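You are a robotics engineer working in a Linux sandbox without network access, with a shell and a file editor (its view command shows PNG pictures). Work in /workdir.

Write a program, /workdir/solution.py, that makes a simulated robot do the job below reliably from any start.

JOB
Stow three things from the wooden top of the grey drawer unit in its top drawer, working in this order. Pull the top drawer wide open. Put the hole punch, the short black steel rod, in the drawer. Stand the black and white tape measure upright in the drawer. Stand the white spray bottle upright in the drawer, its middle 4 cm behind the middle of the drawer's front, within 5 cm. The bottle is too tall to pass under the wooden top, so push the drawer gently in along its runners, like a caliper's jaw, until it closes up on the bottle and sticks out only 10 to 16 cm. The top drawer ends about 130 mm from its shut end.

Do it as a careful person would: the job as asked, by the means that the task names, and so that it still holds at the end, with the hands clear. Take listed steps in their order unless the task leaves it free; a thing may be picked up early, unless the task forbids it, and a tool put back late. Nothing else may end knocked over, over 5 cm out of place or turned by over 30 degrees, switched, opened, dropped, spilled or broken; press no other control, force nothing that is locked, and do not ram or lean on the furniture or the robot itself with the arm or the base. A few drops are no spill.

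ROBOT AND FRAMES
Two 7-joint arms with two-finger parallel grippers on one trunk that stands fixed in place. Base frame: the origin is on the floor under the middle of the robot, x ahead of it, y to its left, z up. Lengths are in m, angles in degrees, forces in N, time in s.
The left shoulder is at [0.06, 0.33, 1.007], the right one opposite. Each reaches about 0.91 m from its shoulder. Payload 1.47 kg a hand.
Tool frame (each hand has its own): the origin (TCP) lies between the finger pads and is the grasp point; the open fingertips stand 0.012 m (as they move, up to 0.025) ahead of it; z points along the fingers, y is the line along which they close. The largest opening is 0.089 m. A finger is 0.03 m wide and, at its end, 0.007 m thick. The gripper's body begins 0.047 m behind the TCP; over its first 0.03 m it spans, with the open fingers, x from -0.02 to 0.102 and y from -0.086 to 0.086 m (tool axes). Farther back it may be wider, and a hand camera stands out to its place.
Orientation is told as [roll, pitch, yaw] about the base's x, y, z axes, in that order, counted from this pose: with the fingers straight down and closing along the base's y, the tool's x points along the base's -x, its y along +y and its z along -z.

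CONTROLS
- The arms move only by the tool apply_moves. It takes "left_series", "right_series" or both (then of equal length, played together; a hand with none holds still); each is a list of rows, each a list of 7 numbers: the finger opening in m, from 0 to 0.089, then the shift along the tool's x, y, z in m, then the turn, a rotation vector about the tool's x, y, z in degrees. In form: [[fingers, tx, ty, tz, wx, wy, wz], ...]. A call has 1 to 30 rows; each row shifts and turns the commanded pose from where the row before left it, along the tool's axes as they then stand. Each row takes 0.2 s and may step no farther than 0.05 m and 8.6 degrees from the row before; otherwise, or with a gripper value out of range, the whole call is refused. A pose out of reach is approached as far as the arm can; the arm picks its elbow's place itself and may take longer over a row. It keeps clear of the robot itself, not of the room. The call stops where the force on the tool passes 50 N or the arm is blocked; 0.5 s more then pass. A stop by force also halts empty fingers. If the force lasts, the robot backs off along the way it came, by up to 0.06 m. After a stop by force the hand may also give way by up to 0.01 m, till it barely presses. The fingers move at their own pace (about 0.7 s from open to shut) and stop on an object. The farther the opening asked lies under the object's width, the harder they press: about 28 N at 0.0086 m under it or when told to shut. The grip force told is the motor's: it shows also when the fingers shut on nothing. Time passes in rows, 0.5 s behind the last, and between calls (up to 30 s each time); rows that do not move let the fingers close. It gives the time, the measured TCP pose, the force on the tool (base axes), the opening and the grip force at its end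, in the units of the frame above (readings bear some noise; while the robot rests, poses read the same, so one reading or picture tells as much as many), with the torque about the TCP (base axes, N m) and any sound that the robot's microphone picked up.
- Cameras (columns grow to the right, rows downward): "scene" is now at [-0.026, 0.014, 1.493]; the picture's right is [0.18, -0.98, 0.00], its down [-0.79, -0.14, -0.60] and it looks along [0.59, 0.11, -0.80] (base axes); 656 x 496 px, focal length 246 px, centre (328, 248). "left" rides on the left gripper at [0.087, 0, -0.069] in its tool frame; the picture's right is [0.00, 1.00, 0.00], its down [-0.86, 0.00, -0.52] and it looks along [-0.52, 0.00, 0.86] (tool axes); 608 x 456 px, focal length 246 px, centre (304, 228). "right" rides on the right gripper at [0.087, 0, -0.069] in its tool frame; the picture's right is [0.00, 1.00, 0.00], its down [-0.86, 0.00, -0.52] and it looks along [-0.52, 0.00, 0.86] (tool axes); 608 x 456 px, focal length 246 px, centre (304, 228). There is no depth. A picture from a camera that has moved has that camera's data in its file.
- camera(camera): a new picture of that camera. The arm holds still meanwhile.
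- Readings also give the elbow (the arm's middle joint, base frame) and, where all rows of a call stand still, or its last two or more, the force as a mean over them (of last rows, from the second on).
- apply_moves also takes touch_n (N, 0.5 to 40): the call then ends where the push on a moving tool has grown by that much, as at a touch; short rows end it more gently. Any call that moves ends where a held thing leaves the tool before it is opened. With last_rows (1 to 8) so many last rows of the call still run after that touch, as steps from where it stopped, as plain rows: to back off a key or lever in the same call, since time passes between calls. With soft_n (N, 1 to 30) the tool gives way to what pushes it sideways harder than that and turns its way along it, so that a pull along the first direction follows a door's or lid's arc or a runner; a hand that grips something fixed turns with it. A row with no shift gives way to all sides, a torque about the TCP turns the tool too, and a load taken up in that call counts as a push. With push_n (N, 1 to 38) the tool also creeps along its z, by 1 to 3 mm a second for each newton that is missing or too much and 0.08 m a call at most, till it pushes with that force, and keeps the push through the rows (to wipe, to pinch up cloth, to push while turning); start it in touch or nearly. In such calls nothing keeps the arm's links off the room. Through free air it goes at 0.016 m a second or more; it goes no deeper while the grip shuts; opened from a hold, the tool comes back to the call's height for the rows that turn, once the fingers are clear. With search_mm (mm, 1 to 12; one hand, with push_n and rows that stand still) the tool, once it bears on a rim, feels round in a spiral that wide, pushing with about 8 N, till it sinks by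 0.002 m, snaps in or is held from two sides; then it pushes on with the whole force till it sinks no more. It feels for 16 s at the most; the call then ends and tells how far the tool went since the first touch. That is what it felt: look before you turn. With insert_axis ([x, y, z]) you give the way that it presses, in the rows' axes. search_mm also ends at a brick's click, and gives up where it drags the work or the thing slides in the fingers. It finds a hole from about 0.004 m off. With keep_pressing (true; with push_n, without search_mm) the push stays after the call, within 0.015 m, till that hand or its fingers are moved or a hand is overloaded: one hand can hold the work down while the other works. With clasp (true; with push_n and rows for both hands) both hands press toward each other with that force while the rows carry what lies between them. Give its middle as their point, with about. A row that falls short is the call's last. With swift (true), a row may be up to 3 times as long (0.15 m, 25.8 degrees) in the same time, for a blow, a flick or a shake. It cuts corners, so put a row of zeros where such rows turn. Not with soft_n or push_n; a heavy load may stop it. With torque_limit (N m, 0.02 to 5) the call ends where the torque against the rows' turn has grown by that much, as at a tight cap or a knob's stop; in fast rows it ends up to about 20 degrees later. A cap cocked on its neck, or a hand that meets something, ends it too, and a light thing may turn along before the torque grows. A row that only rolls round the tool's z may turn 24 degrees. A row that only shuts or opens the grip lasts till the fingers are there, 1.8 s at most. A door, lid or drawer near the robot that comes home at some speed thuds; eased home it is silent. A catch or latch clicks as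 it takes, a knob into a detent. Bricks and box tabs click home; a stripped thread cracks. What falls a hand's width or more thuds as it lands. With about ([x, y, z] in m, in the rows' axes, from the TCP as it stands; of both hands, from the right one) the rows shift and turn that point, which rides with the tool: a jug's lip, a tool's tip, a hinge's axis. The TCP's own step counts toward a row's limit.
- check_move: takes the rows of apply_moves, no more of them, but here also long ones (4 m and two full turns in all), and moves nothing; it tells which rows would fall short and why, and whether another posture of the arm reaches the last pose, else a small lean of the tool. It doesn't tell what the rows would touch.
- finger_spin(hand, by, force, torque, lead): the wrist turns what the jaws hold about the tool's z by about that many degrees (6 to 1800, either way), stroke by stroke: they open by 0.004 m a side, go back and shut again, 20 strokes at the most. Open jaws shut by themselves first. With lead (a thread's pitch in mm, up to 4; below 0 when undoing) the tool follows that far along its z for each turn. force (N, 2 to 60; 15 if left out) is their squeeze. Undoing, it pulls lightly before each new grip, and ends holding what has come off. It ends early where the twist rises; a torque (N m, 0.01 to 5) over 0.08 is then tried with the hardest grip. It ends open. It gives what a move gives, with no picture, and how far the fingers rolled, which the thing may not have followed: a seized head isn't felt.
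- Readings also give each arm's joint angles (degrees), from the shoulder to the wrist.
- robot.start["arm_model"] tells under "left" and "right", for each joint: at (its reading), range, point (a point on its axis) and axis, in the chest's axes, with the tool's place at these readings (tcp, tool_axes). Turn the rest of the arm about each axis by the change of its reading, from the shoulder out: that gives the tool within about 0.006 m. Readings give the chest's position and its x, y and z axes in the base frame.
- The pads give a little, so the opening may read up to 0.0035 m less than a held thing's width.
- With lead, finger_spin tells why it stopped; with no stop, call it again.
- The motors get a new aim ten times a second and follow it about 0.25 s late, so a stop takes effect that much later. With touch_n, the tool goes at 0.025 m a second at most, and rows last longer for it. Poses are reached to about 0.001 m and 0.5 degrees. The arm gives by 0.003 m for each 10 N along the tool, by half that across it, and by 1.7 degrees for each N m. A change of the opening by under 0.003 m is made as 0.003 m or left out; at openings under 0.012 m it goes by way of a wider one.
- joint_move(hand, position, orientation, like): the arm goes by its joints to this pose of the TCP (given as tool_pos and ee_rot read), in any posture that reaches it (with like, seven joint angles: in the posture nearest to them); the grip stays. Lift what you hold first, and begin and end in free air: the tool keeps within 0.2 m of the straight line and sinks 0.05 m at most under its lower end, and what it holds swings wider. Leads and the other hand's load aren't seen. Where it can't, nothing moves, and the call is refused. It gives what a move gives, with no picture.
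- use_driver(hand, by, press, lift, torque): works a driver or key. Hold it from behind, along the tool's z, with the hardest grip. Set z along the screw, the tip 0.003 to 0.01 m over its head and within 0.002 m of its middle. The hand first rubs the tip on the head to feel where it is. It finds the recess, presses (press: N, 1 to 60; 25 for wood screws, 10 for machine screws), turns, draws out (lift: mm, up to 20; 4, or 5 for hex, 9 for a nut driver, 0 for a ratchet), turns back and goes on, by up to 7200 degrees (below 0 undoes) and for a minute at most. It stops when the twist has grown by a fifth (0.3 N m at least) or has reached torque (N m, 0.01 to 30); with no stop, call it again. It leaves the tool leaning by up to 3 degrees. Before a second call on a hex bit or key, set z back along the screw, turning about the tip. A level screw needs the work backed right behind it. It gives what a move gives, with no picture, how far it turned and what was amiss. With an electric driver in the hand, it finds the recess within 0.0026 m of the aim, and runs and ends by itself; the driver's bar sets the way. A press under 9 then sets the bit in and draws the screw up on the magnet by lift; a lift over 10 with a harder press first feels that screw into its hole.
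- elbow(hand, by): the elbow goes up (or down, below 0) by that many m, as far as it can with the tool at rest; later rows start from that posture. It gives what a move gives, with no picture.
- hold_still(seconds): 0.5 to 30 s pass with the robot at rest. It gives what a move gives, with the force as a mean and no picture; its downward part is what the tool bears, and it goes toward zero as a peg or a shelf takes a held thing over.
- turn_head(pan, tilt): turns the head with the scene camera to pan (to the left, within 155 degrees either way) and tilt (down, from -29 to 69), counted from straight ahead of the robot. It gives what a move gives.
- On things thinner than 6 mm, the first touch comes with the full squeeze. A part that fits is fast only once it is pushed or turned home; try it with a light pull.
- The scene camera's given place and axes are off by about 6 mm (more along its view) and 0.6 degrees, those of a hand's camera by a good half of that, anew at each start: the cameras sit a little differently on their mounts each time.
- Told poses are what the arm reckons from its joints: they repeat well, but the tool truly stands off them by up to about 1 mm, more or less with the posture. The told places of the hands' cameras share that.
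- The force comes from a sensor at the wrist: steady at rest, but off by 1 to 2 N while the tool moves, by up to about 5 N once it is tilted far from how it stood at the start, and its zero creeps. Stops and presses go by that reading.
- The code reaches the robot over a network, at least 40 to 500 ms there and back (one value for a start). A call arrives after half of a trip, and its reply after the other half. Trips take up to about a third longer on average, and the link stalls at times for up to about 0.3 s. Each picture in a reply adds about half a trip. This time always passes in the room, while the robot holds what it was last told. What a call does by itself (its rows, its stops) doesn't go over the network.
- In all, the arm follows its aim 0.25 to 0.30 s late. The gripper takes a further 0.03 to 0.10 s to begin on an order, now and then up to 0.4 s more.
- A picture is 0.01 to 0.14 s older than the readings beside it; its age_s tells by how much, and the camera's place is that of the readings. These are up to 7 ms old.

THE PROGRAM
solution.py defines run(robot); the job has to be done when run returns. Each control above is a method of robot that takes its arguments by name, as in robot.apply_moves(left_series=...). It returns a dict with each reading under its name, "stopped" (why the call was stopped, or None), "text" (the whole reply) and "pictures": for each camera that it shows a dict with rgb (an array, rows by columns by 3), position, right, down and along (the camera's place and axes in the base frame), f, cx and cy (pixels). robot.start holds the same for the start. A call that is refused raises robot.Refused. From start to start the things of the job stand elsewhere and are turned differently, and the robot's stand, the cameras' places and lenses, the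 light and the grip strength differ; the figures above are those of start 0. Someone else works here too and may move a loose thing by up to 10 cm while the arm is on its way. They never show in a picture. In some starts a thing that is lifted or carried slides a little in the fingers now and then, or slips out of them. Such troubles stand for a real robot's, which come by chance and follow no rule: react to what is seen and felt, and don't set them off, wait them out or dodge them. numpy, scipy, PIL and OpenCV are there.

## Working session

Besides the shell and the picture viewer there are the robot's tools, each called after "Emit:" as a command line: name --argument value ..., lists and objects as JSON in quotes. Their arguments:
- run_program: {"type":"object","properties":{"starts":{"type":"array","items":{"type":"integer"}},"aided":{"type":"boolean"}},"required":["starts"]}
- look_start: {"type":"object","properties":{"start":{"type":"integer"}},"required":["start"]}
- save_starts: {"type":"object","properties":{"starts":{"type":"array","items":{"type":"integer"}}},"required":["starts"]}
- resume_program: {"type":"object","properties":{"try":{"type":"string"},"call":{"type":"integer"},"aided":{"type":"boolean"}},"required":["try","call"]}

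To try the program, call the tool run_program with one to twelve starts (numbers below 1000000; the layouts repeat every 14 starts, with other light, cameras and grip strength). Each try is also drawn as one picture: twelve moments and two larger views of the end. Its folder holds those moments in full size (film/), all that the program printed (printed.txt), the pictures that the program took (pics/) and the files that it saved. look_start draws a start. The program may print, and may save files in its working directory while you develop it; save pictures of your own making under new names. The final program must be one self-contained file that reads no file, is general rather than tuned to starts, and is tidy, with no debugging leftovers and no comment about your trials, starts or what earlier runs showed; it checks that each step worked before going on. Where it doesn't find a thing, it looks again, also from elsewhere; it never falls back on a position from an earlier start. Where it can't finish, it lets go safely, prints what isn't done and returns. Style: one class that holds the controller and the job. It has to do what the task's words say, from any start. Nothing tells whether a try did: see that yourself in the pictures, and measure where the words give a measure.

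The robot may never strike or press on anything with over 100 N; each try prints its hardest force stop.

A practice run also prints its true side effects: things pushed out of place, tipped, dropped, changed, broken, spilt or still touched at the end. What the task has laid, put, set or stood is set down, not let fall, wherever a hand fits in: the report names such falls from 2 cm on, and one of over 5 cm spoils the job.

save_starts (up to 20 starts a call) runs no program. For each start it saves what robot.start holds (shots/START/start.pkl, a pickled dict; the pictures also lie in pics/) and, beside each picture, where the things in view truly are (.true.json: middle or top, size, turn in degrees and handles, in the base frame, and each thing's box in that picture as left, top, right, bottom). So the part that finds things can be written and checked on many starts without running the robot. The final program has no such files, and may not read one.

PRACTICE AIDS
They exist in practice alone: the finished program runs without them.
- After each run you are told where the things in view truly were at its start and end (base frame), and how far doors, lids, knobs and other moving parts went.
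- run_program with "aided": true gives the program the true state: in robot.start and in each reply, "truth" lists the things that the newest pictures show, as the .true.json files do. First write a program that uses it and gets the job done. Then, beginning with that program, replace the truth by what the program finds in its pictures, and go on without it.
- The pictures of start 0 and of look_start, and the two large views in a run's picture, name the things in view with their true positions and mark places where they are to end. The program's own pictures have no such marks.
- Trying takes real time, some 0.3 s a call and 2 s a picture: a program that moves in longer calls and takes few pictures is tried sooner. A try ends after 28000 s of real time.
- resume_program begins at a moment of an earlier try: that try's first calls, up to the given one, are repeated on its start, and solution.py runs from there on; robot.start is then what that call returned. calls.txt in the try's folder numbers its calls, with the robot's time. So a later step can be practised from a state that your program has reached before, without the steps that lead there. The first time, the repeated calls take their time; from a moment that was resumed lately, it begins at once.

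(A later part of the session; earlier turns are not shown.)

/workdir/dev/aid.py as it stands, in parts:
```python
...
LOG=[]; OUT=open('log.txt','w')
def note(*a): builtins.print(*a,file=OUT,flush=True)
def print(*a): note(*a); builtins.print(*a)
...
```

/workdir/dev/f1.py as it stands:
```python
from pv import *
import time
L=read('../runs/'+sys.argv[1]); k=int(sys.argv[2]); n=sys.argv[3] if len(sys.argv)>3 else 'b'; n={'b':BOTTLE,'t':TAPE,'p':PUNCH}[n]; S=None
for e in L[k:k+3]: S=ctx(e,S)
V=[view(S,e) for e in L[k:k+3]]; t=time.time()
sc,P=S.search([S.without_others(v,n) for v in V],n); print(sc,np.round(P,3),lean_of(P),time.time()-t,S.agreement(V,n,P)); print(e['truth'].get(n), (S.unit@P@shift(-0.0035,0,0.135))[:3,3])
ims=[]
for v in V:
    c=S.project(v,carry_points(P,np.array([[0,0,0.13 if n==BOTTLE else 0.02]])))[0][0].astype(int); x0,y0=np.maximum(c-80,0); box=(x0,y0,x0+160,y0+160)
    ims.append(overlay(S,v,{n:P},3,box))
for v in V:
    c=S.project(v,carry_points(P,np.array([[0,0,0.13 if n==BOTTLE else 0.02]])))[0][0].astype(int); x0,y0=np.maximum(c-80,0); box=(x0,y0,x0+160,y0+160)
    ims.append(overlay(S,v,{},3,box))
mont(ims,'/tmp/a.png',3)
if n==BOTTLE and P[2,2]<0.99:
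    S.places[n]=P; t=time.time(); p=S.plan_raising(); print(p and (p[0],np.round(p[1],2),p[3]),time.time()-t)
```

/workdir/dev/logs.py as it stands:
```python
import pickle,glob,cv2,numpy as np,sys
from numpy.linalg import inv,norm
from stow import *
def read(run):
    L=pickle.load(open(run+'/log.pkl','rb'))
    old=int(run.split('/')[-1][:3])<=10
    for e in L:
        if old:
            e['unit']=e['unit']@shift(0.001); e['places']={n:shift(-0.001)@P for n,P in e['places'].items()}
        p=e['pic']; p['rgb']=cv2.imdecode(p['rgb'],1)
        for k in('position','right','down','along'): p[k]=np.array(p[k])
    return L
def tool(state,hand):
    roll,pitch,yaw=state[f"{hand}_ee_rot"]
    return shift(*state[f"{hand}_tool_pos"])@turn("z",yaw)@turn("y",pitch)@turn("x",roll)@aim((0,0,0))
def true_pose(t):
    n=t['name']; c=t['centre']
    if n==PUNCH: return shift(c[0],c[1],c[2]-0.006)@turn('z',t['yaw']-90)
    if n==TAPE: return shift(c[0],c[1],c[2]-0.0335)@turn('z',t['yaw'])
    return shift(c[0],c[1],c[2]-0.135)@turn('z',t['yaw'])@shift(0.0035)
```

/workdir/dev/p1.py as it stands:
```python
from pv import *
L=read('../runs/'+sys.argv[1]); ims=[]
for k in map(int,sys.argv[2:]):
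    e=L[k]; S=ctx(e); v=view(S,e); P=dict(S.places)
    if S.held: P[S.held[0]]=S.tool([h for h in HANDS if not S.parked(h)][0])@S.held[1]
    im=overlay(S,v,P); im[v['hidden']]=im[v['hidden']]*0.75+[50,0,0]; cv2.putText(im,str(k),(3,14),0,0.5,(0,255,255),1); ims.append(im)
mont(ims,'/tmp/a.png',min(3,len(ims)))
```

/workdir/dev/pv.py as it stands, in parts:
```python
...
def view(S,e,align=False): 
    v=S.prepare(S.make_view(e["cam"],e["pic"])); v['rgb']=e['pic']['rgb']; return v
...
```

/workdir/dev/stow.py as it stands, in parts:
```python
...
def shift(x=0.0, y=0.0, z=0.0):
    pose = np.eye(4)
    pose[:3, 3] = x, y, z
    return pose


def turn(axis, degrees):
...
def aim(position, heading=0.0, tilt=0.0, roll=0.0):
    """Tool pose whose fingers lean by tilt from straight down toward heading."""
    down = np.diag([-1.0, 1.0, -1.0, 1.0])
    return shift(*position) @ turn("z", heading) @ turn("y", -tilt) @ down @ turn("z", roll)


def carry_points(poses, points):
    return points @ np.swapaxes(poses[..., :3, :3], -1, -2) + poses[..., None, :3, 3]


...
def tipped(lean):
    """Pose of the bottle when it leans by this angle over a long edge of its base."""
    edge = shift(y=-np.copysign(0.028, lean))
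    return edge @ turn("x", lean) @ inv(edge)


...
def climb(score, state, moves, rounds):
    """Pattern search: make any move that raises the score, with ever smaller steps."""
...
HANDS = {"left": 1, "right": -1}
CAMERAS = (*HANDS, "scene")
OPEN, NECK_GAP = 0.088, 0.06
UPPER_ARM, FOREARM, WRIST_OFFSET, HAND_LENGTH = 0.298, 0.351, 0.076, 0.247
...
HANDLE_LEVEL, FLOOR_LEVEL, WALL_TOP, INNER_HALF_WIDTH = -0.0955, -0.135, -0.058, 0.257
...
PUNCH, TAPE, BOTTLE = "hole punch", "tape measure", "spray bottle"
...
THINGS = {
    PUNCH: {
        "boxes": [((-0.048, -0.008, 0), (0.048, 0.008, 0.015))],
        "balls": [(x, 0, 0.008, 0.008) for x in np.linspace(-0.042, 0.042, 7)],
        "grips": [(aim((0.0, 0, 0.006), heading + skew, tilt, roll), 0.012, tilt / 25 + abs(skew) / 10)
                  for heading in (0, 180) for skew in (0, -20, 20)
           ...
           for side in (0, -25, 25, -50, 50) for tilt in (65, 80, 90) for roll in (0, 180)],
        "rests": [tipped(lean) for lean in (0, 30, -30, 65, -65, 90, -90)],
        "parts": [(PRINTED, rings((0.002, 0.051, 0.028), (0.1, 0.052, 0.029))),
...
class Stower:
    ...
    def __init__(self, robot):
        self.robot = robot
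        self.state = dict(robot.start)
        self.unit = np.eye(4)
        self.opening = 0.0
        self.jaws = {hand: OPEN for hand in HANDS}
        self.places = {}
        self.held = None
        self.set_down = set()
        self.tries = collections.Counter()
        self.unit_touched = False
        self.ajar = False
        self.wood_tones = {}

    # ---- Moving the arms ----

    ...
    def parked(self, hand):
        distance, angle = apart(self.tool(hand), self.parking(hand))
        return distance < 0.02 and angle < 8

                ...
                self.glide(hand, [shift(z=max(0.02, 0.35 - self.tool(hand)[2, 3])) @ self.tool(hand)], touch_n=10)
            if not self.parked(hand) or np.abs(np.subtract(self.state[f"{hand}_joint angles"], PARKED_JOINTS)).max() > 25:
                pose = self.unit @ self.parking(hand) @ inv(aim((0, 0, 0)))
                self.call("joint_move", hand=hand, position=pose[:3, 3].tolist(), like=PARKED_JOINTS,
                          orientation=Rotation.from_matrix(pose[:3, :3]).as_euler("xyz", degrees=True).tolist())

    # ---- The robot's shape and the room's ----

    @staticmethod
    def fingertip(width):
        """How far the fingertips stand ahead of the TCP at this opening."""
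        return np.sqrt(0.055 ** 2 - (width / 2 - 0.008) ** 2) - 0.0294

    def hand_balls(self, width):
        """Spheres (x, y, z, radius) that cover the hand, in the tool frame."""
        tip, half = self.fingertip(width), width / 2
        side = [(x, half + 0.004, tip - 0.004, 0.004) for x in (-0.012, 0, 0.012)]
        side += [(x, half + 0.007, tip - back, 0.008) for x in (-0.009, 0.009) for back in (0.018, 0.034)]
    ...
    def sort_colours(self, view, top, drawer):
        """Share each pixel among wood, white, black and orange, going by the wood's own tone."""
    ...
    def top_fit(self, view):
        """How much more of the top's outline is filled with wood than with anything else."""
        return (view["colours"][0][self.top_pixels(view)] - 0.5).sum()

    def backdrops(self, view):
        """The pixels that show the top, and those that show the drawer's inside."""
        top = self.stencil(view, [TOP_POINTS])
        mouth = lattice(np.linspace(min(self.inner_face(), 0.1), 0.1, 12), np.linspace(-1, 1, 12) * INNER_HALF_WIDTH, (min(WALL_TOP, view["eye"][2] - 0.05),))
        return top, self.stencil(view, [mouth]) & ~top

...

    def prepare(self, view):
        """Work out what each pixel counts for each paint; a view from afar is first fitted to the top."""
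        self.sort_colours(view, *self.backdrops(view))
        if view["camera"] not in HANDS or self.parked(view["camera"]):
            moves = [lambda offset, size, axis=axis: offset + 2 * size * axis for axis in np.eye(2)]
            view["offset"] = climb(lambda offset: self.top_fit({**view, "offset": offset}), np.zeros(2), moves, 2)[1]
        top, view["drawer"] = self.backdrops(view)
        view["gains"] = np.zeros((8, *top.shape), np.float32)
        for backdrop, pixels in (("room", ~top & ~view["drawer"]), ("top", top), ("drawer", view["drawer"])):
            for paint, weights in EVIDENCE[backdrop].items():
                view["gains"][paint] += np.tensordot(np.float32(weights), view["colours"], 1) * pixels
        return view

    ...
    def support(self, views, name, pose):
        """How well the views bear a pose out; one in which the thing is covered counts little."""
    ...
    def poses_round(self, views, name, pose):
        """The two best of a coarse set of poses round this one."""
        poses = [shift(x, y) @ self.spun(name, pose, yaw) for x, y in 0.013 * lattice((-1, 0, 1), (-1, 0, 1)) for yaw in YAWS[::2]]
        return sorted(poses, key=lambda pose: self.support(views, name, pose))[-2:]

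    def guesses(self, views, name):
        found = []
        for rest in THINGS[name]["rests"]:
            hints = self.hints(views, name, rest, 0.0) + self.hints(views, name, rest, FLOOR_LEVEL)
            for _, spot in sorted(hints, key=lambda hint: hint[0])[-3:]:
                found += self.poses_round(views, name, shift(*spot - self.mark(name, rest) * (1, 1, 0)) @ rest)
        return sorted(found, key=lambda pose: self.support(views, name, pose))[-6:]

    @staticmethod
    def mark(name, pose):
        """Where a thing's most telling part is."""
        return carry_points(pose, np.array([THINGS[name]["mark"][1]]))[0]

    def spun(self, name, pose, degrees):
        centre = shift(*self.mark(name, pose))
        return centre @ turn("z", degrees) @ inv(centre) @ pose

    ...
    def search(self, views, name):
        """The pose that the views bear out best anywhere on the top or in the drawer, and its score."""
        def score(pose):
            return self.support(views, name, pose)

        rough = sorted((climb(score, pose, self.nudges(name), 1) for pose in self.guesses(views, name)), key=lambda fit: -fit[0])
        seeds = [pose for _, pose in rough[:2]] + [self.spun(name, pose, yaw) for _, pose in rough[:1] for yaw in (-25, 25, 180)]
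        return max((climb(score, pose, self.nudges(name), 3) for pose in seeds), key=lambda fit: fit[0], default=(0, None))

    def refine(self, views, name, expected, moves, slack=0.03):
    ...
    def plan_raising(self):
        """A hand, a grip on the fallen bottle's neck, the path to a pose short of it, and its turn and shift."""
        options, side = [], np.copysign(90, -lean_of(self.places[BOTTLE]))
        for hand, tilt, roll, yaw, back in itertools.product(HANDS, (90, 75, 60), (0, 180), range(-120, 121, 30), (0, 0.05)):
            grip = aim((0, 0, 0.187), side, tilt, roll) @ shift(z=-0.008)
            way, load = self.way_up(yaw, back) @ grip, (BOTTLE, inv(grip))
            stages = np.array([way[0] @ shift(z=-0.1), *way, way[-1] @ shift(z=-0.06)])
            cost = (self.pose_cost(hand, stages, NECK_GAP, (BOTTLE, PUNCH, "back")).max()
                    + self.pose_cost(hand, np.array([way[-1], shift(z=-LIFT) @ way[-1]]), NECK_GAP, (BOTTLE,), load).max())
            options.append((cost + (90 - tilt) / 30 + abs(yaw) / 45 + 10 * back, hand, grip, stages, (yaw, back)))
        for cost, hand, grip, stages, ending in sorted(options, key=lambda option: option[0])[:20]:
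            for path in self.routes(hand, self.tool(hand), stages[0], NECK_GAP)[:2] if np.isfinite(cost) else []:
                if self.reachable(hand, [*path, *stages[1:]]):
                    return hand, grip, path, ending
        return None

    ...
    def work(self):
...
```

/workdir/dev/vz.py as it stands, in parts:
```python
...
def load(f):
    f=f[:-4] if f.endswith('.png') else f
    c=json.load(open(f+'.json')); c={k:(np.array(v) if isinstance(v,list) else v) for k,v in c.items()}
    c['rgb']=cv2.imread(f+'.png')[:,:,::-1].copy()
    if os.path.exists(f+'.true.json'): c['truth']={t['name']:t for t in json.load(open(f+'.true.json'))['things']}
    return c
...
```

View /tmp/a.png

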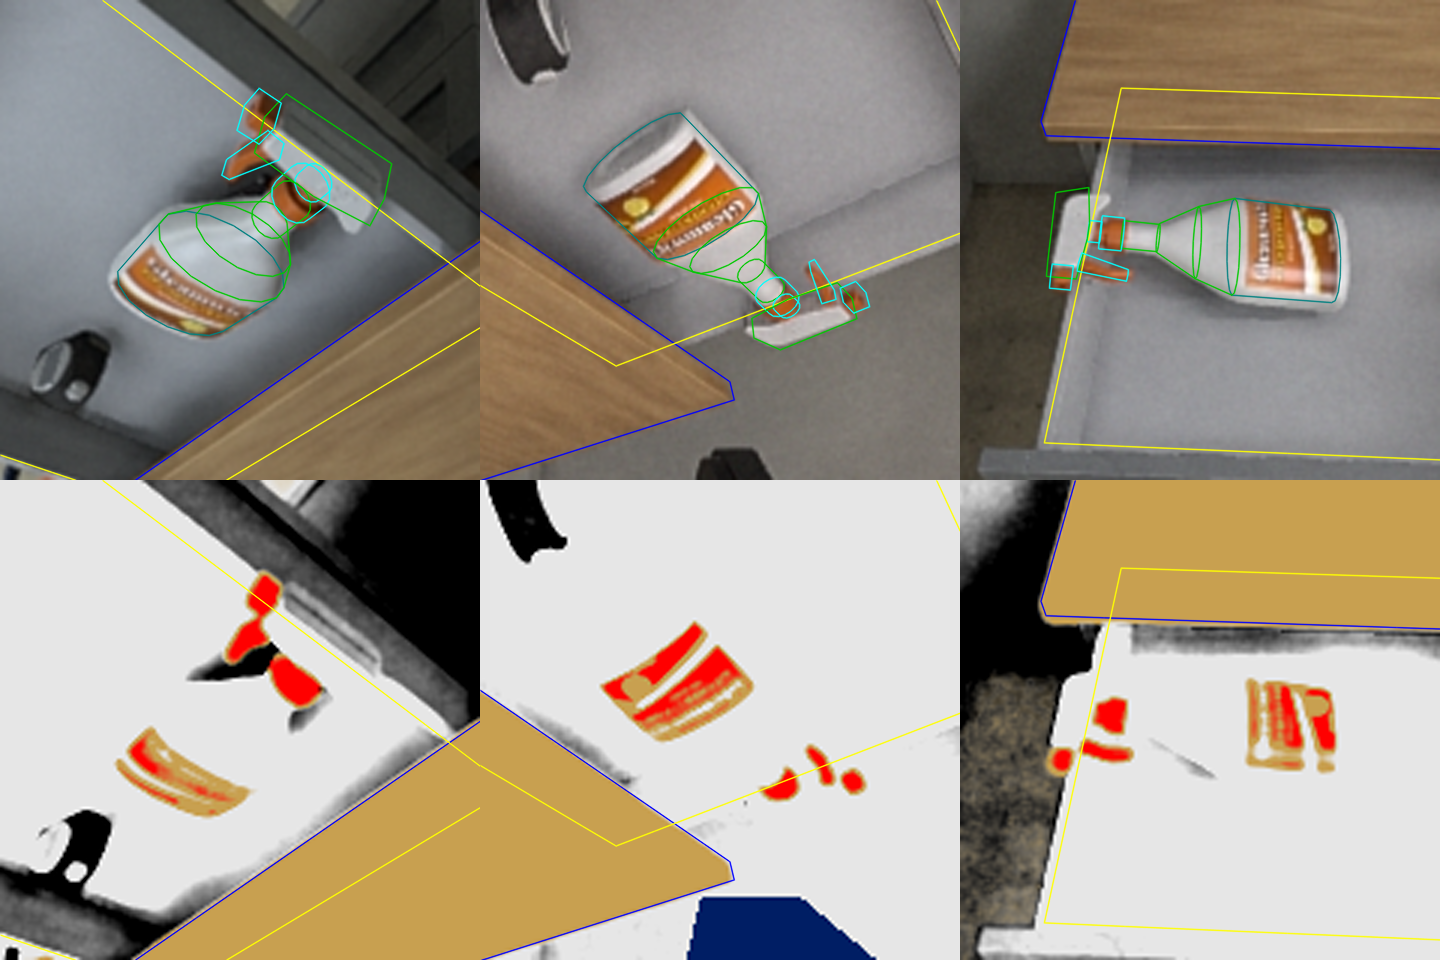

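```bash
cd /workdir/dev; export OMP_NUM_THREADS=1 OPENBLAS_NUM_THREADS=1; python3 - <<'E'
s=open('stow.py').read()
old=s[s.index("    def guesses(self, views, name):"):s.index("    @staticmethod\n    def mark(name, pose):")]
new='''    def guesses(self, views, name):
        """Rough poses at the best hints, both for a thing that stands and for one that has fallen."""
        found, rests = [], THINGS[name]["rests"]
        for group, count in ((rests[:1], 3), (rests[1:], 8)):
            hints = [(votes, shift(*spot - self.mark(name, rest) * (1, 1, 0)) @ rest) for rest in group
                     for level in (0.0, FLOOR_LEVEL) for votes, spot in self.hints(views, name, rest, level)]
            for _, pose in sorted(hints, key=lambda hint: hint[0])[-count:]:
                found += self.poses_round(views, name, pose)
        return sorted(found, key=lambda pose: self.support(views, name, pose))[-6:]

'''
s=s.replace(old,new)
s=s.replace('''[tipped(lean) for lean in (0, 30, -30, 65, -65, 90, -90)]''','''[np.eye(4)] + [tipped(side * lean) for lean in (90, 82, 75, 67, 58, 47, 30) for side in (1, -1)]''')
s=s.replace('''        seeds = [pose for _, pose in rough[:2]] + [self.spun(name, pose, yaw) for _, pose in rough[:1] for yaw in (-25, 25, 180)]
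''','''        seeds = [pose for _, pose in rough[:2]]
        seeds += [self.spun(name, pose, yaw) for pose in seeds[:1] for yaw in (-25, 25, 180)]
''')
open('stow.py','w').write(s)
E
for k in 60 139 145 151; do python3 f1.py 014_start11 $((k==60?60:k-2)); done; cat t3.py; cat e5.py | head -50; ls ../runs/014_start11; sed -n '1,3p;150,175p' ../runs/014_start11/calls.txt | cut -c1-200
```

```text
122.85047494483935 [[ 0.993 -0.032 -0.118 -0.062]
 [ 0.122  0.257  0.959  0.029]
 [ 0.    -0.966  0.259 -0.108]
 [ 0.     0.     0.     1.   ]] -75.0 2.3144736289978027 0.6489641367159843
{'name': 'spray bottle', 'centre': [0.405, 0.104, 0.822], 'size': [0.111, 0.058, 0.27], 'yaw': 4.0, 'tilt': 75, 'foot_top_z': [0.757, 0.886]} [0.40823201 0.10433175 0.82208649]
('right', array([[-0.  ,  1.  ,  0.  , -0.  ],
       [ 0.26, -0.  ,  0.97, -0.01],
       [ 0.97,  0.  , -0.26,  0.19],
       [ 0.  ,  0.  ,  0.  ,  1.  ]]), (0, 0)) 0.9218621253967285
142.2885130318676 [[ 0.995 -0.026 -0.101 -0.065]
 [ 0.105  0.245  0.964  0.028]
 [ 0.    -0.969  0.246 -0.108]
 [ 0.     0.     0.     1.   ]] -75.75 2.590390920639038 0.6587608672869419
{'name': 'spray bottle', 'centre': [0.405, 0.104, 0.822], 'size': [0.111, 0.058, 0.27], 'yaw': 4.0, 'tilt': 75, 'foot_top_z': [0.757, 0.886]} [0.40783071 0.10395083 0.82046916]
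('right', array([[-0.  ,  1.  ,  0.  , -0.  ],
       [ 0.26, -0.  ,  0.97, -0.01],
       [ 0.97,  0.  , -0.26,  0.19],
       [ 0.  ,  0.  ,  0.  ,  1.  ]]), (0, 0)) 1.1228899955749512
143.32638526684843 [[ 0.998 -0.017 -0.068 -0.072]
 [ 0.07   0.246  0.967  0.027]
 [ 0.    -0.969  0.246 -0.108]
 [ 0.     0.     0.     1.   ]] -75.75 2.4427497386932373 0.663492559335206
{'name': 'spray bottle', 'centre': [0.405, 0.104, 0.822], 'size': [0.111, 0.058, 0.27], 'yaw': 4.0, 'tilt': 75, 'foot_top_z': [0.757, 0.886]} [0.40495539 0.10382191 0.82046916]
('right', array([[-0.  ,  1.  ,  0.  , -0.  ],
       [ 0.26, -0.  ,  0.97, -0.01],
       [ 0.97,  0.  , -0.26,  0.19],
       [ 0.  ,  0.  ,  0.  ,  1.  ]]), (0, 0)) 0.9566061496734619
144.78443015159297 [[ 0.995 -0.025 -0.093 -0.068]
 [ 0.096  0.258  0.961  0.027]
 [ 0.    -0.966  0.259 -0.108]
 [ 0.     0.     0.     1.   ]] -75.0 2.1624860763549805 0.6652373100323816
{'name': 'spray bottle', 'centre': [0.405, 0.104, 0.822], 'size': [0.111, 0.058, 0.27], 'yaw': 4.0, 'tilt': 75, 'foot_top_z': [0.757, 0.886]} [0.4060854  0.10318883 0.82208649]
('right', array([[-0.  ,  1.  ,  0.  , -0.  ],
       [ 0.26, -0.  ,  0.97, -0.01],
       [ 0.97,  0.  , -0.26,  0.19],
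       [ 0.  ,  0.  ,  0.  ,  1.  ]]), (0, 0)) 1.061082124710083
from t1 import *
from multiprocessing import Pool
def job(run):
    L=read(run); S=None; out=[]; rng=np.random.default_rng(1)
    for e in L:
        S=ctx(e,S)
        if e['tag']=='SURVEY':
            if e['n']<3: view(S,e)
            continue
        if e['cam']=='scene': continue
        T=truths(S,e); tl=S.tool(e['cam'])
        if e['tag']=='INSPECT' and T:
            n=min(T,key=lambda n:norm(carry_points(T[n],np.array([THINGS[n]['mark'][1]]))[0]-tl[:3,3]))
            dist=norm(carry_points(T[n],np.array([THINGS[n]['mark'][1]]))[0]-tl[:3,3])
            S.places.update(T); V=[S.without_others(view(S,e),n)]
            r=[]; w,W=S.search(V,n)
            for mag,ang in((0.005,4),(0.01,8),(0.025,0),(0.04,15),(0.07,30)):
                a=rng.uniform(0,6.3); Q=shift(mag*np.cos(a),mag*np.sin(a))@S.spun(n,T[n],ang*rng.choice([-1,1]))
                b,P=S.refine(V,n,Q,S.nudges(n)); d,y=err(n,P,T[n]); g=S.gains(V[0],n,P)
                r.append([norm(d),abs(y),b,S.agreement(V[0],n,P),apart(P,Q)[0]*1000,apart(P,Q)[1],b/max(w,0.1),norm(err(n,W,T[n])[0]) if W is not None else -1])
            out.append((run[8:],e['n'],n,'d' if T[n][2,3]<-0.05 else 't',dist,r))
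    return out
if __name__=='__main__':
    cv2.setNumThreads(1); R=sum(Pool(2).map(job,sorted(glob.glob('../runs/010_*')+glob.glob('../runs/009_start[14567]'))),[])
    pickle.dump(R,open('/tmp/r.pkl','wb'))
    for n in THINGS:
      for lv in 'td':
        A=np.array([r[5] for r in R if r[2]==n and r[3]==lv]).reshape(-1,5,8); I=[r for r in R if r[2]==n and r[3]==lv]
        if not len(A): continue
        G=A[:,:2].reshape(-1,8)
        print(n,lv,len(A),'good: score min',np.sort(G[:,2])[:4].round(1),'q min',np.sort(G[:,3])[:4].round(2),'err',np.median(G[:,:2],0).round(1),G[:,:2].max(0).round(1),'moved max',G[:,4:6].max(0).round(1),'ratio min',np.sort(G[:,6])[:8].round(2))
        for i,j in zip(*np.where((A[...,3]>0.5)&(A[...,4]<17)&(A[...,0]>20)&(A[...,6]>0.6))): print('     bad',I[i][:2],'dist %.2f'%I[i][4],j,A[i,j].round(2))
def run(robot):
    x=X(robot)
    T=x.truth(); b=np.array(T['tape measure']['centre']); pu=np.array(T['hole punch']['centre'])
    h='right'
    x.move('left',[0.25,0.35,1.15])
    p,R=lookpose(pu+[-0.03,0,0.16],pu,[1,0,0]); x.move(h,p,R); x.pic(h)
    for eye,tg in ((b+[-0.17,0,0.07],b),(b+[-0.14,-0.07,0.08],b),(b+[-0.14,0.0,0.14],b)):
        p,R=lookpose(eye,tg,[0,0,1]); x.move(h,p,R); x.pic(h)
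calls.txt
film
film.png
log.pkl
log.txt
pics
printed.txt
solution.py
1 0.8 s check_move
2 7.6 s apply_moves
3 11.4 s apply_moves
150 266.1 s apply_moves
151 266.6 s check_move
152 272.9 s apply_moves
153 275.0 s apply_moves
154 278.5 s apply_moves
155 279.8 s apply_moves
156 282.0 s apply_moves
157 282.4 s check_move
158 289.2 s apply_moves
159 290.6 s apply_moves
160 290.9 s camera
161 291.3 s camera
162 291.7 s camera
163 295.8 s check_move
164 296.2 s check_move
165 301.9 s apply_moves
166 302.2 s camera
167 302.6 s camera
168 303.1 s camera
169 304.8 s apply_moves
170 305.1 s camera
171 305.5 s camera
172 305.9 s camera
173 307.5 s apply_moves
174 310.2 s apply_moves
175 310.5 s camera
```

```bash
cd /workdir/dev; sed -n '176,200p' ../runs/014_start11/calls.txt; awk '$1>305 && $1<345' ../runs/014_start11/log.txt | cut -c1-220| head -30; grep -n "Trouble" ../runs/014_start11/log.txt | head; python3 - <<'E'
from logs import *
L=read('../runs/014_start11'); e=L[60]; print(np.round(e['unit'],5).tolist(), e['opening'], {n:np.round(P,5).tolist() for n,P in e['places'].items()}, e['state']['t'])
E
```

```text
176 310.9 s camera
177 311.4 s camera
178 313.3 s apply_moves
179 315.0 s apply_moves
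180 315.3 s camera
181 315.7 s camera
182 316.2 s camera
183 317.0 s check_move
184 322.1 s apply_moves
185 324.3 s apply_moves
186 325.7 s apply_moves
187 327.9 s apply_moves
188 328.4 s check_move
189 335.2 s apply_moves
190 337.2 s apply_moves
191 339.0 s joint_move
192 339.3 s camera
193 339.7 s camera
194 340.1 s camera
195 343.5 s check_move
196 350.3 s apply_moves
197 355.9 s apply_moves
198 356.1 s camera
199 358.8 s check_move
200 365.6 s apply_moves
  307.5 r n2  [0.119, -0.0749, 0.2985] F [0.8, 0.2, -0.1] M [-0.01, 0.11, -0.01] w 0.072 q [14, 9, 9, 74, -9, 77, 23] st 0.0 
  310.2 r n10 {'touch_n': 3.0} [0.1361, -0.0746, 0.2523] F [0.7, 0.3, -0.1] M [-0.04, 0.09, -0.02] w 0.072 q [14, 10, 9, 81, -9, 69, 23] st 0.0 
  313.3 r n2  [0.1358, -0.0746, 0.2527] F [1.1, -0.4, 0.1] M [-0.05, 0.15, -0.05] w 0.024 q [14, 10, 9, 81, -9, 69, 23] st 0.0 
  315.0 r n4  [0.1358, -0.0739, 0.2769] F [0.6, -0.1, -8.1] M [0.02, 0.15, -0.01] w 0.024 q [14, 11, 9, 75, -9, 74, 22] st 0.0 
  322.1 r n21  [-0.0707, -0.0069, 0.277] F [0.7, 0.5, -8.4] M [-0.08, 0.1, 0.02] w 0.024 q [12, -12, 12, 100, 20, 83, -65] st 0.0 
  324.3 r n6  [-0.0695, -0.0064, 0.1732] F [0.7, -0.1, -0.3] M [0.04, 0.1, 0.04] w 0.0 q [13, -14, 13, 119, 22, 67, -70] st 0.0 stopped in row 6 (right hand): the held thing left the tool
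  325.7 r n2  [-0.0695, -0.0065, 0.1733] F [1.0, -0.1, -0.1] M [0.04, 0.14, 0.05] w 0.018 q [13, -14, 13, 119, 22, 67, -70] st 0.0 
  327.9 r n7  [-0.0702, -0.0269, 0.2697] F [0.9, 0.1, 0.0] M [0.01, 0.11, 0.03] w 0.018 q [12, -14, 10, 103, 21, 83, -68] st 0.0 
  335.2 r n30  [-0.1699, -0.2761, 0.2986] F [0.8, 0.5, -0.2] M [-0.04, 0.11, 0.03] w 0.0876 q [-33, -36, 6, 112, 24, 109, 76] st 0.0 
  337.2 r n6  [-0.1894, -0.3269, 0.3041] F [0.8, 0.3, -0.2] M [-0.02, 0.09, 0.01] w 0.0876 q [-45, -47, 1, 121, 29, 103, 98] st 0.0 
41:Trouble: the right hand did not arrive: stopped in row 4 (right hand): the held thing left the tool; the commanded pose is now the measured one.
58:Trouble: the right hand did not arrive: stopped in row 4 (right hand): the held thing left the tool; the commanded pose is now the measured one.
131:Trouble: the right hand did not arrive: stopped in row 6 (right hand): the held thing left the tool; the commanded pose is now the measured one.
[[1.0, 0.0, 0.0, 0.48972], [0.0, 1.0, 0.0, -0.05375], [0.0, 0.0, 1.0, 0.8951], [0.0, 0.0, 0.0, 1.0]] 0.34501659420284375 {'tape measure': [[0.26304, -0.96478, -0.00218, -0.08985], [0.96477, 0.26303, 0.00529, -0.12831], [-0.00453, -0.0035, 0.99998, -0.135], [0.0, 0.0, 0.0, 1.0]], 'hole punch': [[-0.00144, -1.0, -0.00172, -0.08917], [1.0, -0.00144, -0.00175, 0.1305], [0.00175, -0.00172, 1.0, -0.135], [0.0, 0.0, 0.0, 1.0]], 'spray bottle': [[0.00294, -0.99999, -0.00328, -0.06867], [1.0, 0.00294, 1e-05, 0.00107], [0.0, -0.00328, 0.99999, -0.135], [0.0, 0.0, 0.0, 1.0]]} 339.0
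```

```bash
cd /workdir/dev; cat > res1.py <<'E'

class Resumed(Logged):
    def shoulder(self,hand):
        st=pickle.load(open('/workdir/shots/11/start.pkl','rb')) if 'arm_model' not in self.robot.start else self.robot.start
        if not hasattr(self,'sh'): self.sh={h:np.add(st["arm_model"][h]["point"][1], st["chest position"]) for h in HANDS}
        return carry_points(inv(self.unit), self.sh[hand][None])[0]
    def find_unit(self):
        self.lasttruth={}
        self.unit=shift(0.48972,-0.05375,0.8951); self.opening=0.34501; self.ajar=self.unit_touched=True
        self.places={TAPE:shift(-0.08985,-0.12831,-0.135)@turn('z',74.7),PUNCH:shift(-0.08917,0.1305,-0.135)@turn('z',90),BOTTLE:shift(-0.06867,0.001,-0.135)@turn('z',90)}
        self.set_down={TAPE,PUNCH}
def run(robot):
    note(list(robot.start))
    try: Resumed(robot).work()
    except Exception: print(traceback.format_exc()[-900:])
    finally: pickle.dump(LOG,open('log.pkl','wb'))
E
cat stow.py aid.py res1.py > ../solution.py
```

```text
(no output)
```

Emit:
resume_program --try "014_start11" --call 191 --aided true

```text
start 11: the program ran to its end; ended at 705 s after 203 calls; force stops 0; side effects: spray tipped; picture: runs/015_start11/film.png
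truly, at the start (base frame, m): top drawer middle [0.725, -0.05, 0.779], slid to 0.0 (shut 0.0, open 0.475); hole punch middle [0.598, -0.053, 0.901], turned 180.0 degrees; tape measure middle [0.803, 0.131, 0.928], turned 70.0 degrees; spray bottle middle [0.601, 0.061, 1.03], turned 12.0 degrees; spray bottle trigger middle [0.565, 0.053, 1.12], turned to -0.0 degrees (shut 0.0, open 20.0)
truly, at the end (base frame, m): top drawer middle [0.381, -0.05, 0.779], slid to 0.3442 (shut 0.0, open 0.475); hole punch middle [0.402, 0.077, 0.767], turned 166.0 degrees; top drawer inside top [0.447, -0.05, 0.76], turned -90.0 degrees; tape measure middle [0.4, -0.182, 0.794], turned 75.0 degrees; spray bottle middle [0.406, 0.102, 0.822], turned 4.0 degrees; spray bottle trigger middle [0.362, 0.187, 0.844], turned to -0.0 degrees (shut 0.0, open 20.0)
truly, parts that move: top drawer slides from 0 (shut) to 475 (open) mm: 0 at the start, 0 to 344.2 on the way, 344.2 at the end; spray bottle trigger turns from 0 (shut) to 20 (open) degrees: -0 at the start, -0 to -0 on the way, -0 at the end; second drawer slides from 0 (shut) to 475 (open) mm: 0 at the start, 0 to 0 on the way, 0 at the end; third drawer slides from 0 (shut) to 475 (open) mm: 0 at the start, 0 to 0 on the way, 0 at the end
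Trouble: the fingers met the spray bottle.
Trouble: the fingers met the spray bottle.
Trouble: the fingers met the spray bottle.
Trouble: the fingers met the spray bottle.
Trouble: the fingers met the spray bottle.
Trouble: the fingers met the spray bottle.
Trouble: the fingers met the spray bottle.
Trouble: the fingers met the spray bottle.
Trouble: the fingers met the spray bottle.
Trouble: the fingers met the spray bottle.
Not done: stow the spray bottle; push the drawer up to the bottle.
```

```bash
cd /workdir/dev; head -32 ../runs/015_start11/log.txt | cut -c1-260; python3 p1.py 015_start11 3 6 4 5 7 8
```

```text
['stopped', 'text', 't', 'left_tool_pos', 'left_ee_rot', 'left_force', 'left_wrist_torque', 'left_gripper_width', 'left_grip_force', 'left_joint angles', 'left_elbow', 'right_tool_pos', 'right_ee_rot', 'right_force', 'right_wrist_torque', 'right_gripper_width'
SURVEY 2 open 0.3450/0.3442 hole @[-0.089, 0.13, -0.135] e[-1, 0, -1] 14° tilt87 up1.0 | tape @[-0.09, -0.128, -0.135] e[0, 0, 0] -0° tilt1 up1.0 | spray lean -75 tilt75 centre e[1, 0, 0] ['spra 123', 'tape 63', 'hole 5'] cpu 4.6
RAISE ('right', [0.0, 0.97, -0.26], (0, 0)) lean -75.0
  352.7 r n30  [-0.1042, 0.12, 0.0922] F [0.9, -0.1, -0.8] M [0.02, 0.13, -0.01] w 0.0596 q [48, 11, 2, 99, -1, 74, -5] st 0.0 
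  354.7 r n6  [-0.0858, 0.2094, 0.0502] F [0.6, 0.0, -0.3] M [0.02, 0.1, -0.01] w 0.0596 q [50, 25, 5, 87, -3, 67, -39] st 0.0 
INSPECT 5 spray lean -75 tilt75 centre e[-6, 2, 0] sc 151.5 ag 0.50 mv 14 before [1, 0, 0]
  357.9 r n3  [-0.09, 0.21, -0.0017] F [0.6, -0.1, 0.1] M [0.03, 0.09, 0.0] w 0.0596 q [50, 27, 5, 92, -2, 60, -35] st 0.0 
INSPECT 8 spray lean -75 tilt75 centre e[-6, 3, 0] sc 184.4 ag 0.61 mv 1 before [-6, 2, 0]
  360.9 r n2  [-0.0897, 0.211, -0.0015] F [0.7, 0.2, -0.7] M [-0.03, 0.1, 0.0] w 0.0596 q [50, 27, 5, 92, -3, 60, -35] st 0.0 
  363.2 r n11 {'touch_n': 3.0} [-0.0898, 0.2114, -0.0275] F [0.9, -0.3, 0.3] M [-0.02, 0.2, 0.01] w 0.06 q [50, 29, 6, 93, -3, 57, -35] st 0.0 stopped in row 8 (right hand): TOUCH
Trouble: the fingers met the spray bottle.
  365.0 r n2  [-0.09, 0.2114, -0.0275] F [0.7, 0.0, -0.6] M [0.01, 0.11, 0.0] w 0.078 q [50, 29, 5, 94, -3, 56, -34] st 0.0 
  367.2 r n7  [-0.09, 0.211, 0.072] F [0.5, 0.4, -0.8] M [-0.06, 0.08, -0.01] w 0.078 q [49, 24, 6, 84, -3, 70, -35] st 0.0 
  374.4 r n30  [-0.1708, -0.2364, 0.2668] F [1.1, 0.7, -0.8] M [-0.05, 0.15, 0.05] w 0.088 q [14, -43, -15, 123, 12, 95, 101] st 0.0 
  376.4 r n6  [-0.1869, -0.3262, 0.3061] F [0.9, 0.5, -0.1] M [-0.04, 0.12, 0.03] w 0.088 q [-2, -51, -16, 122, 11, 92, 122] st 0.0 
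SURVEY 11 open 0.3450/0.3442 hole @[-0.089, 0.13, -0.135] e[-1, 0, -1] 14° tilt87 up1.0 | tape @[-0.09, -0.128, -0.135] e[0, 0, 0] -0° tilt1 up1.0 | spray lean -75 tilt75 centre e[1, 1, 0] ['spra 124', 'tape 65', 'hole 4'] cpu 4.4
RAISE ('right', [0.0, 0.97, -0.26], (0, 0)) lean -75.0
  389.9 r n30  [-0.1022, 0.1196, 0.09] F [0.9, -0.1, -0.4] M [0.02, 0.13, -0.02] w 0.06 q [48, 11, 2, 98, -1, 74, -6] st 0.0 
  391.9 r n6  [-0.0856, 0.2088, 0.0479] F [1.0, 0.1, 0.2] M [-0.01, 0.14, -0.01] w 0.06 q [50, 25, 5, 87, -2, 67, -39] st 0.0 
INSPECT 14 spray lean -75 tilt75 centre e[-6, 1, 0] sc 153.1 ag 0.50 mv 14 before [1, 1, 0]
  395.2 r n3  [-0.0902, 0.2088, -0.0022] F [1.0, 0.1, -0.2] M [0.0, 0.15, -0.01] w 0.06 q [50, 27, 5, 92, -2, 60, -35] st 0.0 
INSPECT 17 spray lean -75 tilt75 centre e[-6, 2, 0] sc 184.1 ag 0.61 mv 1 before [-6, 1, 0]
  398.0 r n2  [-0.0892, 0.2104, -0.0019] F [1.1, 0.1, -0.4] M [0.0, 0.17, -0.01] w 0.06 q [50, 27, 5, 92, -3, 60, -35] st 0.0 
  400.3 r n10 {'touch_n': 3.0} [-0.089, 0.2104, -0.0275] F [0.9, -0.5, 0.5] M [0.01, 0.2, 0.01] w 0.06 q [50, 29, 5, 93, -3, 56, -35] st 0.0 stopped in row 7 (right hand): TOUCH
Trouble: the fingers met the spray bottle.
  401.7 r n2  [-0.0892, 0.2104, -0.0277] F [0.8, 0.4, -0.3] M [-0.05, 0.12, 0.0] w 0.078 q [50, 29, 5, 93, -3, 56, -34] st 0.0 
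  404.2 r n8  [-0.0896, 0.2104, 0.0728] F [0.8, 0.3, 0.0] M [-0.04, 0.12, -0.02] w 0.078 q [49, 24, 6, 84, -3, 71, -35] st 0.0 
  411.5 r n30  [-0.1719, -0.2378, 0.2646] F [0.6, 0.3, 0.0] M [-0.04, 0.08, 0.03] w 0.088 q [13, -43, -15, 123, 12, 94, 100] st 0.0 
  413.6 r n6  [-0.1881, -0.3273, 0.3033] F [1.0, 0.4, 0.1] M [-0.04, 0.14, 0.02] w 0.088 q [-2, -51, -16, 123, 11, 92, 122] st 0.0 
SURVEY 20 open 0.3450/0.3442 hole @[-0.089, 0.13, -0.135] e[-1, 0, -1] 14° tilt87 up1.0 | tape @[-0.09, -0.128, -0.135] e[0, 0, 0] -0° tilt1 up1.0 | spray lean -75 tilt75 centre e[0, -1, 0] ['spra 122', 'tape 64', 'hole 4'] cpu 4.1
RAISE ('right', [0.0, 0.97, -0.26], (0, 0)) lean -74.99999999999999
  426.7 r n30  [-0.1037, 0.119, 0.0899] F [0.6, -0.2, -0.3] M [0.03, 0.09, -0.03] w 0.06 q [48, 11, 2, 98, 0, 74, -6] st 0.0 
```

View /tmp/a.png

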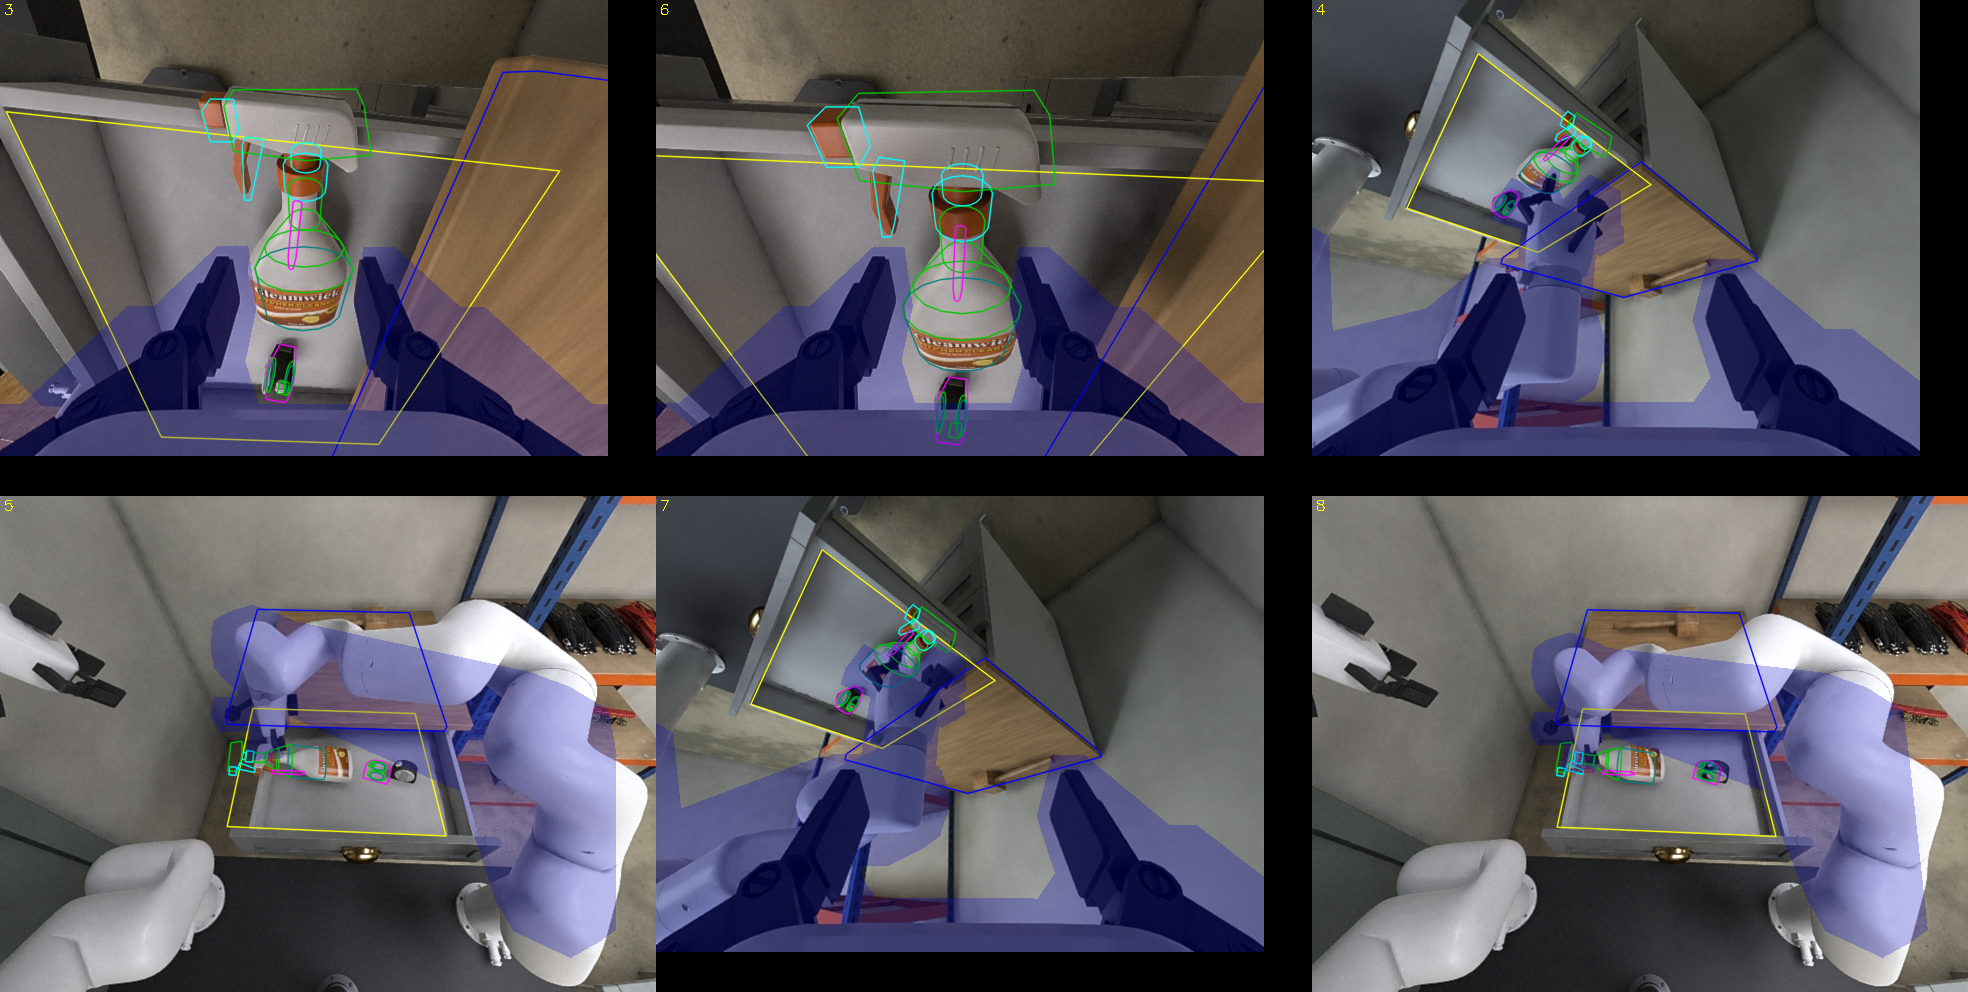

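```bash
cd /workdir/dev; python3 - <<'E'
s=open('stow.py').read()
s=s.replace("OPEN, NECK_GAP = 0.088, 0.06","OPEN, NECK_GAP = 0.088, 0.048")
s=s.replace("aim((0, 0, 0.187), side, tilt, roll)","aim((0.002, 0, 0.185), side, tilt, roll)")
old=s[s.index("    def prepare(self, view):"):s.index("        top, view[\"drawer\"] = self.backdrops(view)")]
new='''    def prepare(self, view):
        """Work out what each pixel counts for each paint.

        Views from afar are shifted to fit the top; the shifts are found while no arm hides it."""
        camera = view["camera"]
        self.sort_colours(view, *self.backdrops(view))
        if all(map(self.parked, HANDS)):
            moves = [lambda offset, size, axis=axis: offset + 2 * size * axis for axis in np.eye(2)]
            _, self.offsets[camera] = climb(lambda offset: self.top_fit({**view, "offset": offset}), np.zeros(2), moves, 2)
        if camera not in HANDS or self.parked(camera):
            view["offset"] = self.offsets[camera]
'''
s=s.replace(old,new)
s=s.replace("        self.wood_tones = {}\n","        self.wood_tones = {}\n        self.offsets = {camera: np.zeros(2) for camera in CAMERAS}\n")
open('stow.py','w').write(s)
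E
cat stow.py aid.py res1.py > ../solution.py
```

```text
(no output)
```

Emit:
resume_program --try "014_start11" --call 191 --aided true

```text
start 11: the program ran to its end; ended at 496 s after 83 calls; force stops 0; side effects: none; picture: runs/016_start11/film.png
truly, at the start (base frame, m): top drawer middle [0.725, -0.05, 0.779], slid to 0.0 (shut 0.0, open 0.475); hole punch middle [0.598, -0.053, 0.901], turned 180.0 degrees; tape measure middle [0.803, 0.131, 0.928], turned 70.0 degrees; spray bottle middle [0.601, 0.061, 1.03], turned 12.0 degrees; spray bottle trigger middle [0.565, 0.053, 1.12], turned to -0.0 degrees (shut 0.0, open 20.0)
truly, at the end (base frame, m): top drawer middle [0.6, -0.05, 0.779], slid to 0.1246 (shut 0.0, open 0.475); spray bottle middle [0.463, -0.058, 0.895], turned 90.0 degrees; spray bottle trigger middle [0.462, -0.095, 0.986], turned to -0.0 degrees (shut 0.0, open 20.0)
truly, parts that move: top drawer slides from 0 (shut) to 475 (open) mm: 0 at the start, 0 to 344.2 on the way, 124.6 at the end; spray bottle trigger turns from 0 (shut) to 20 (open) degrees: -0 at the start, -0 to -0 on the way, -0 at the end; second drawer slides from 0 (shut) to 475 (open) mm: 0 at the start, 0 to 0 on the way, 0 at the end
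The job is done.
```

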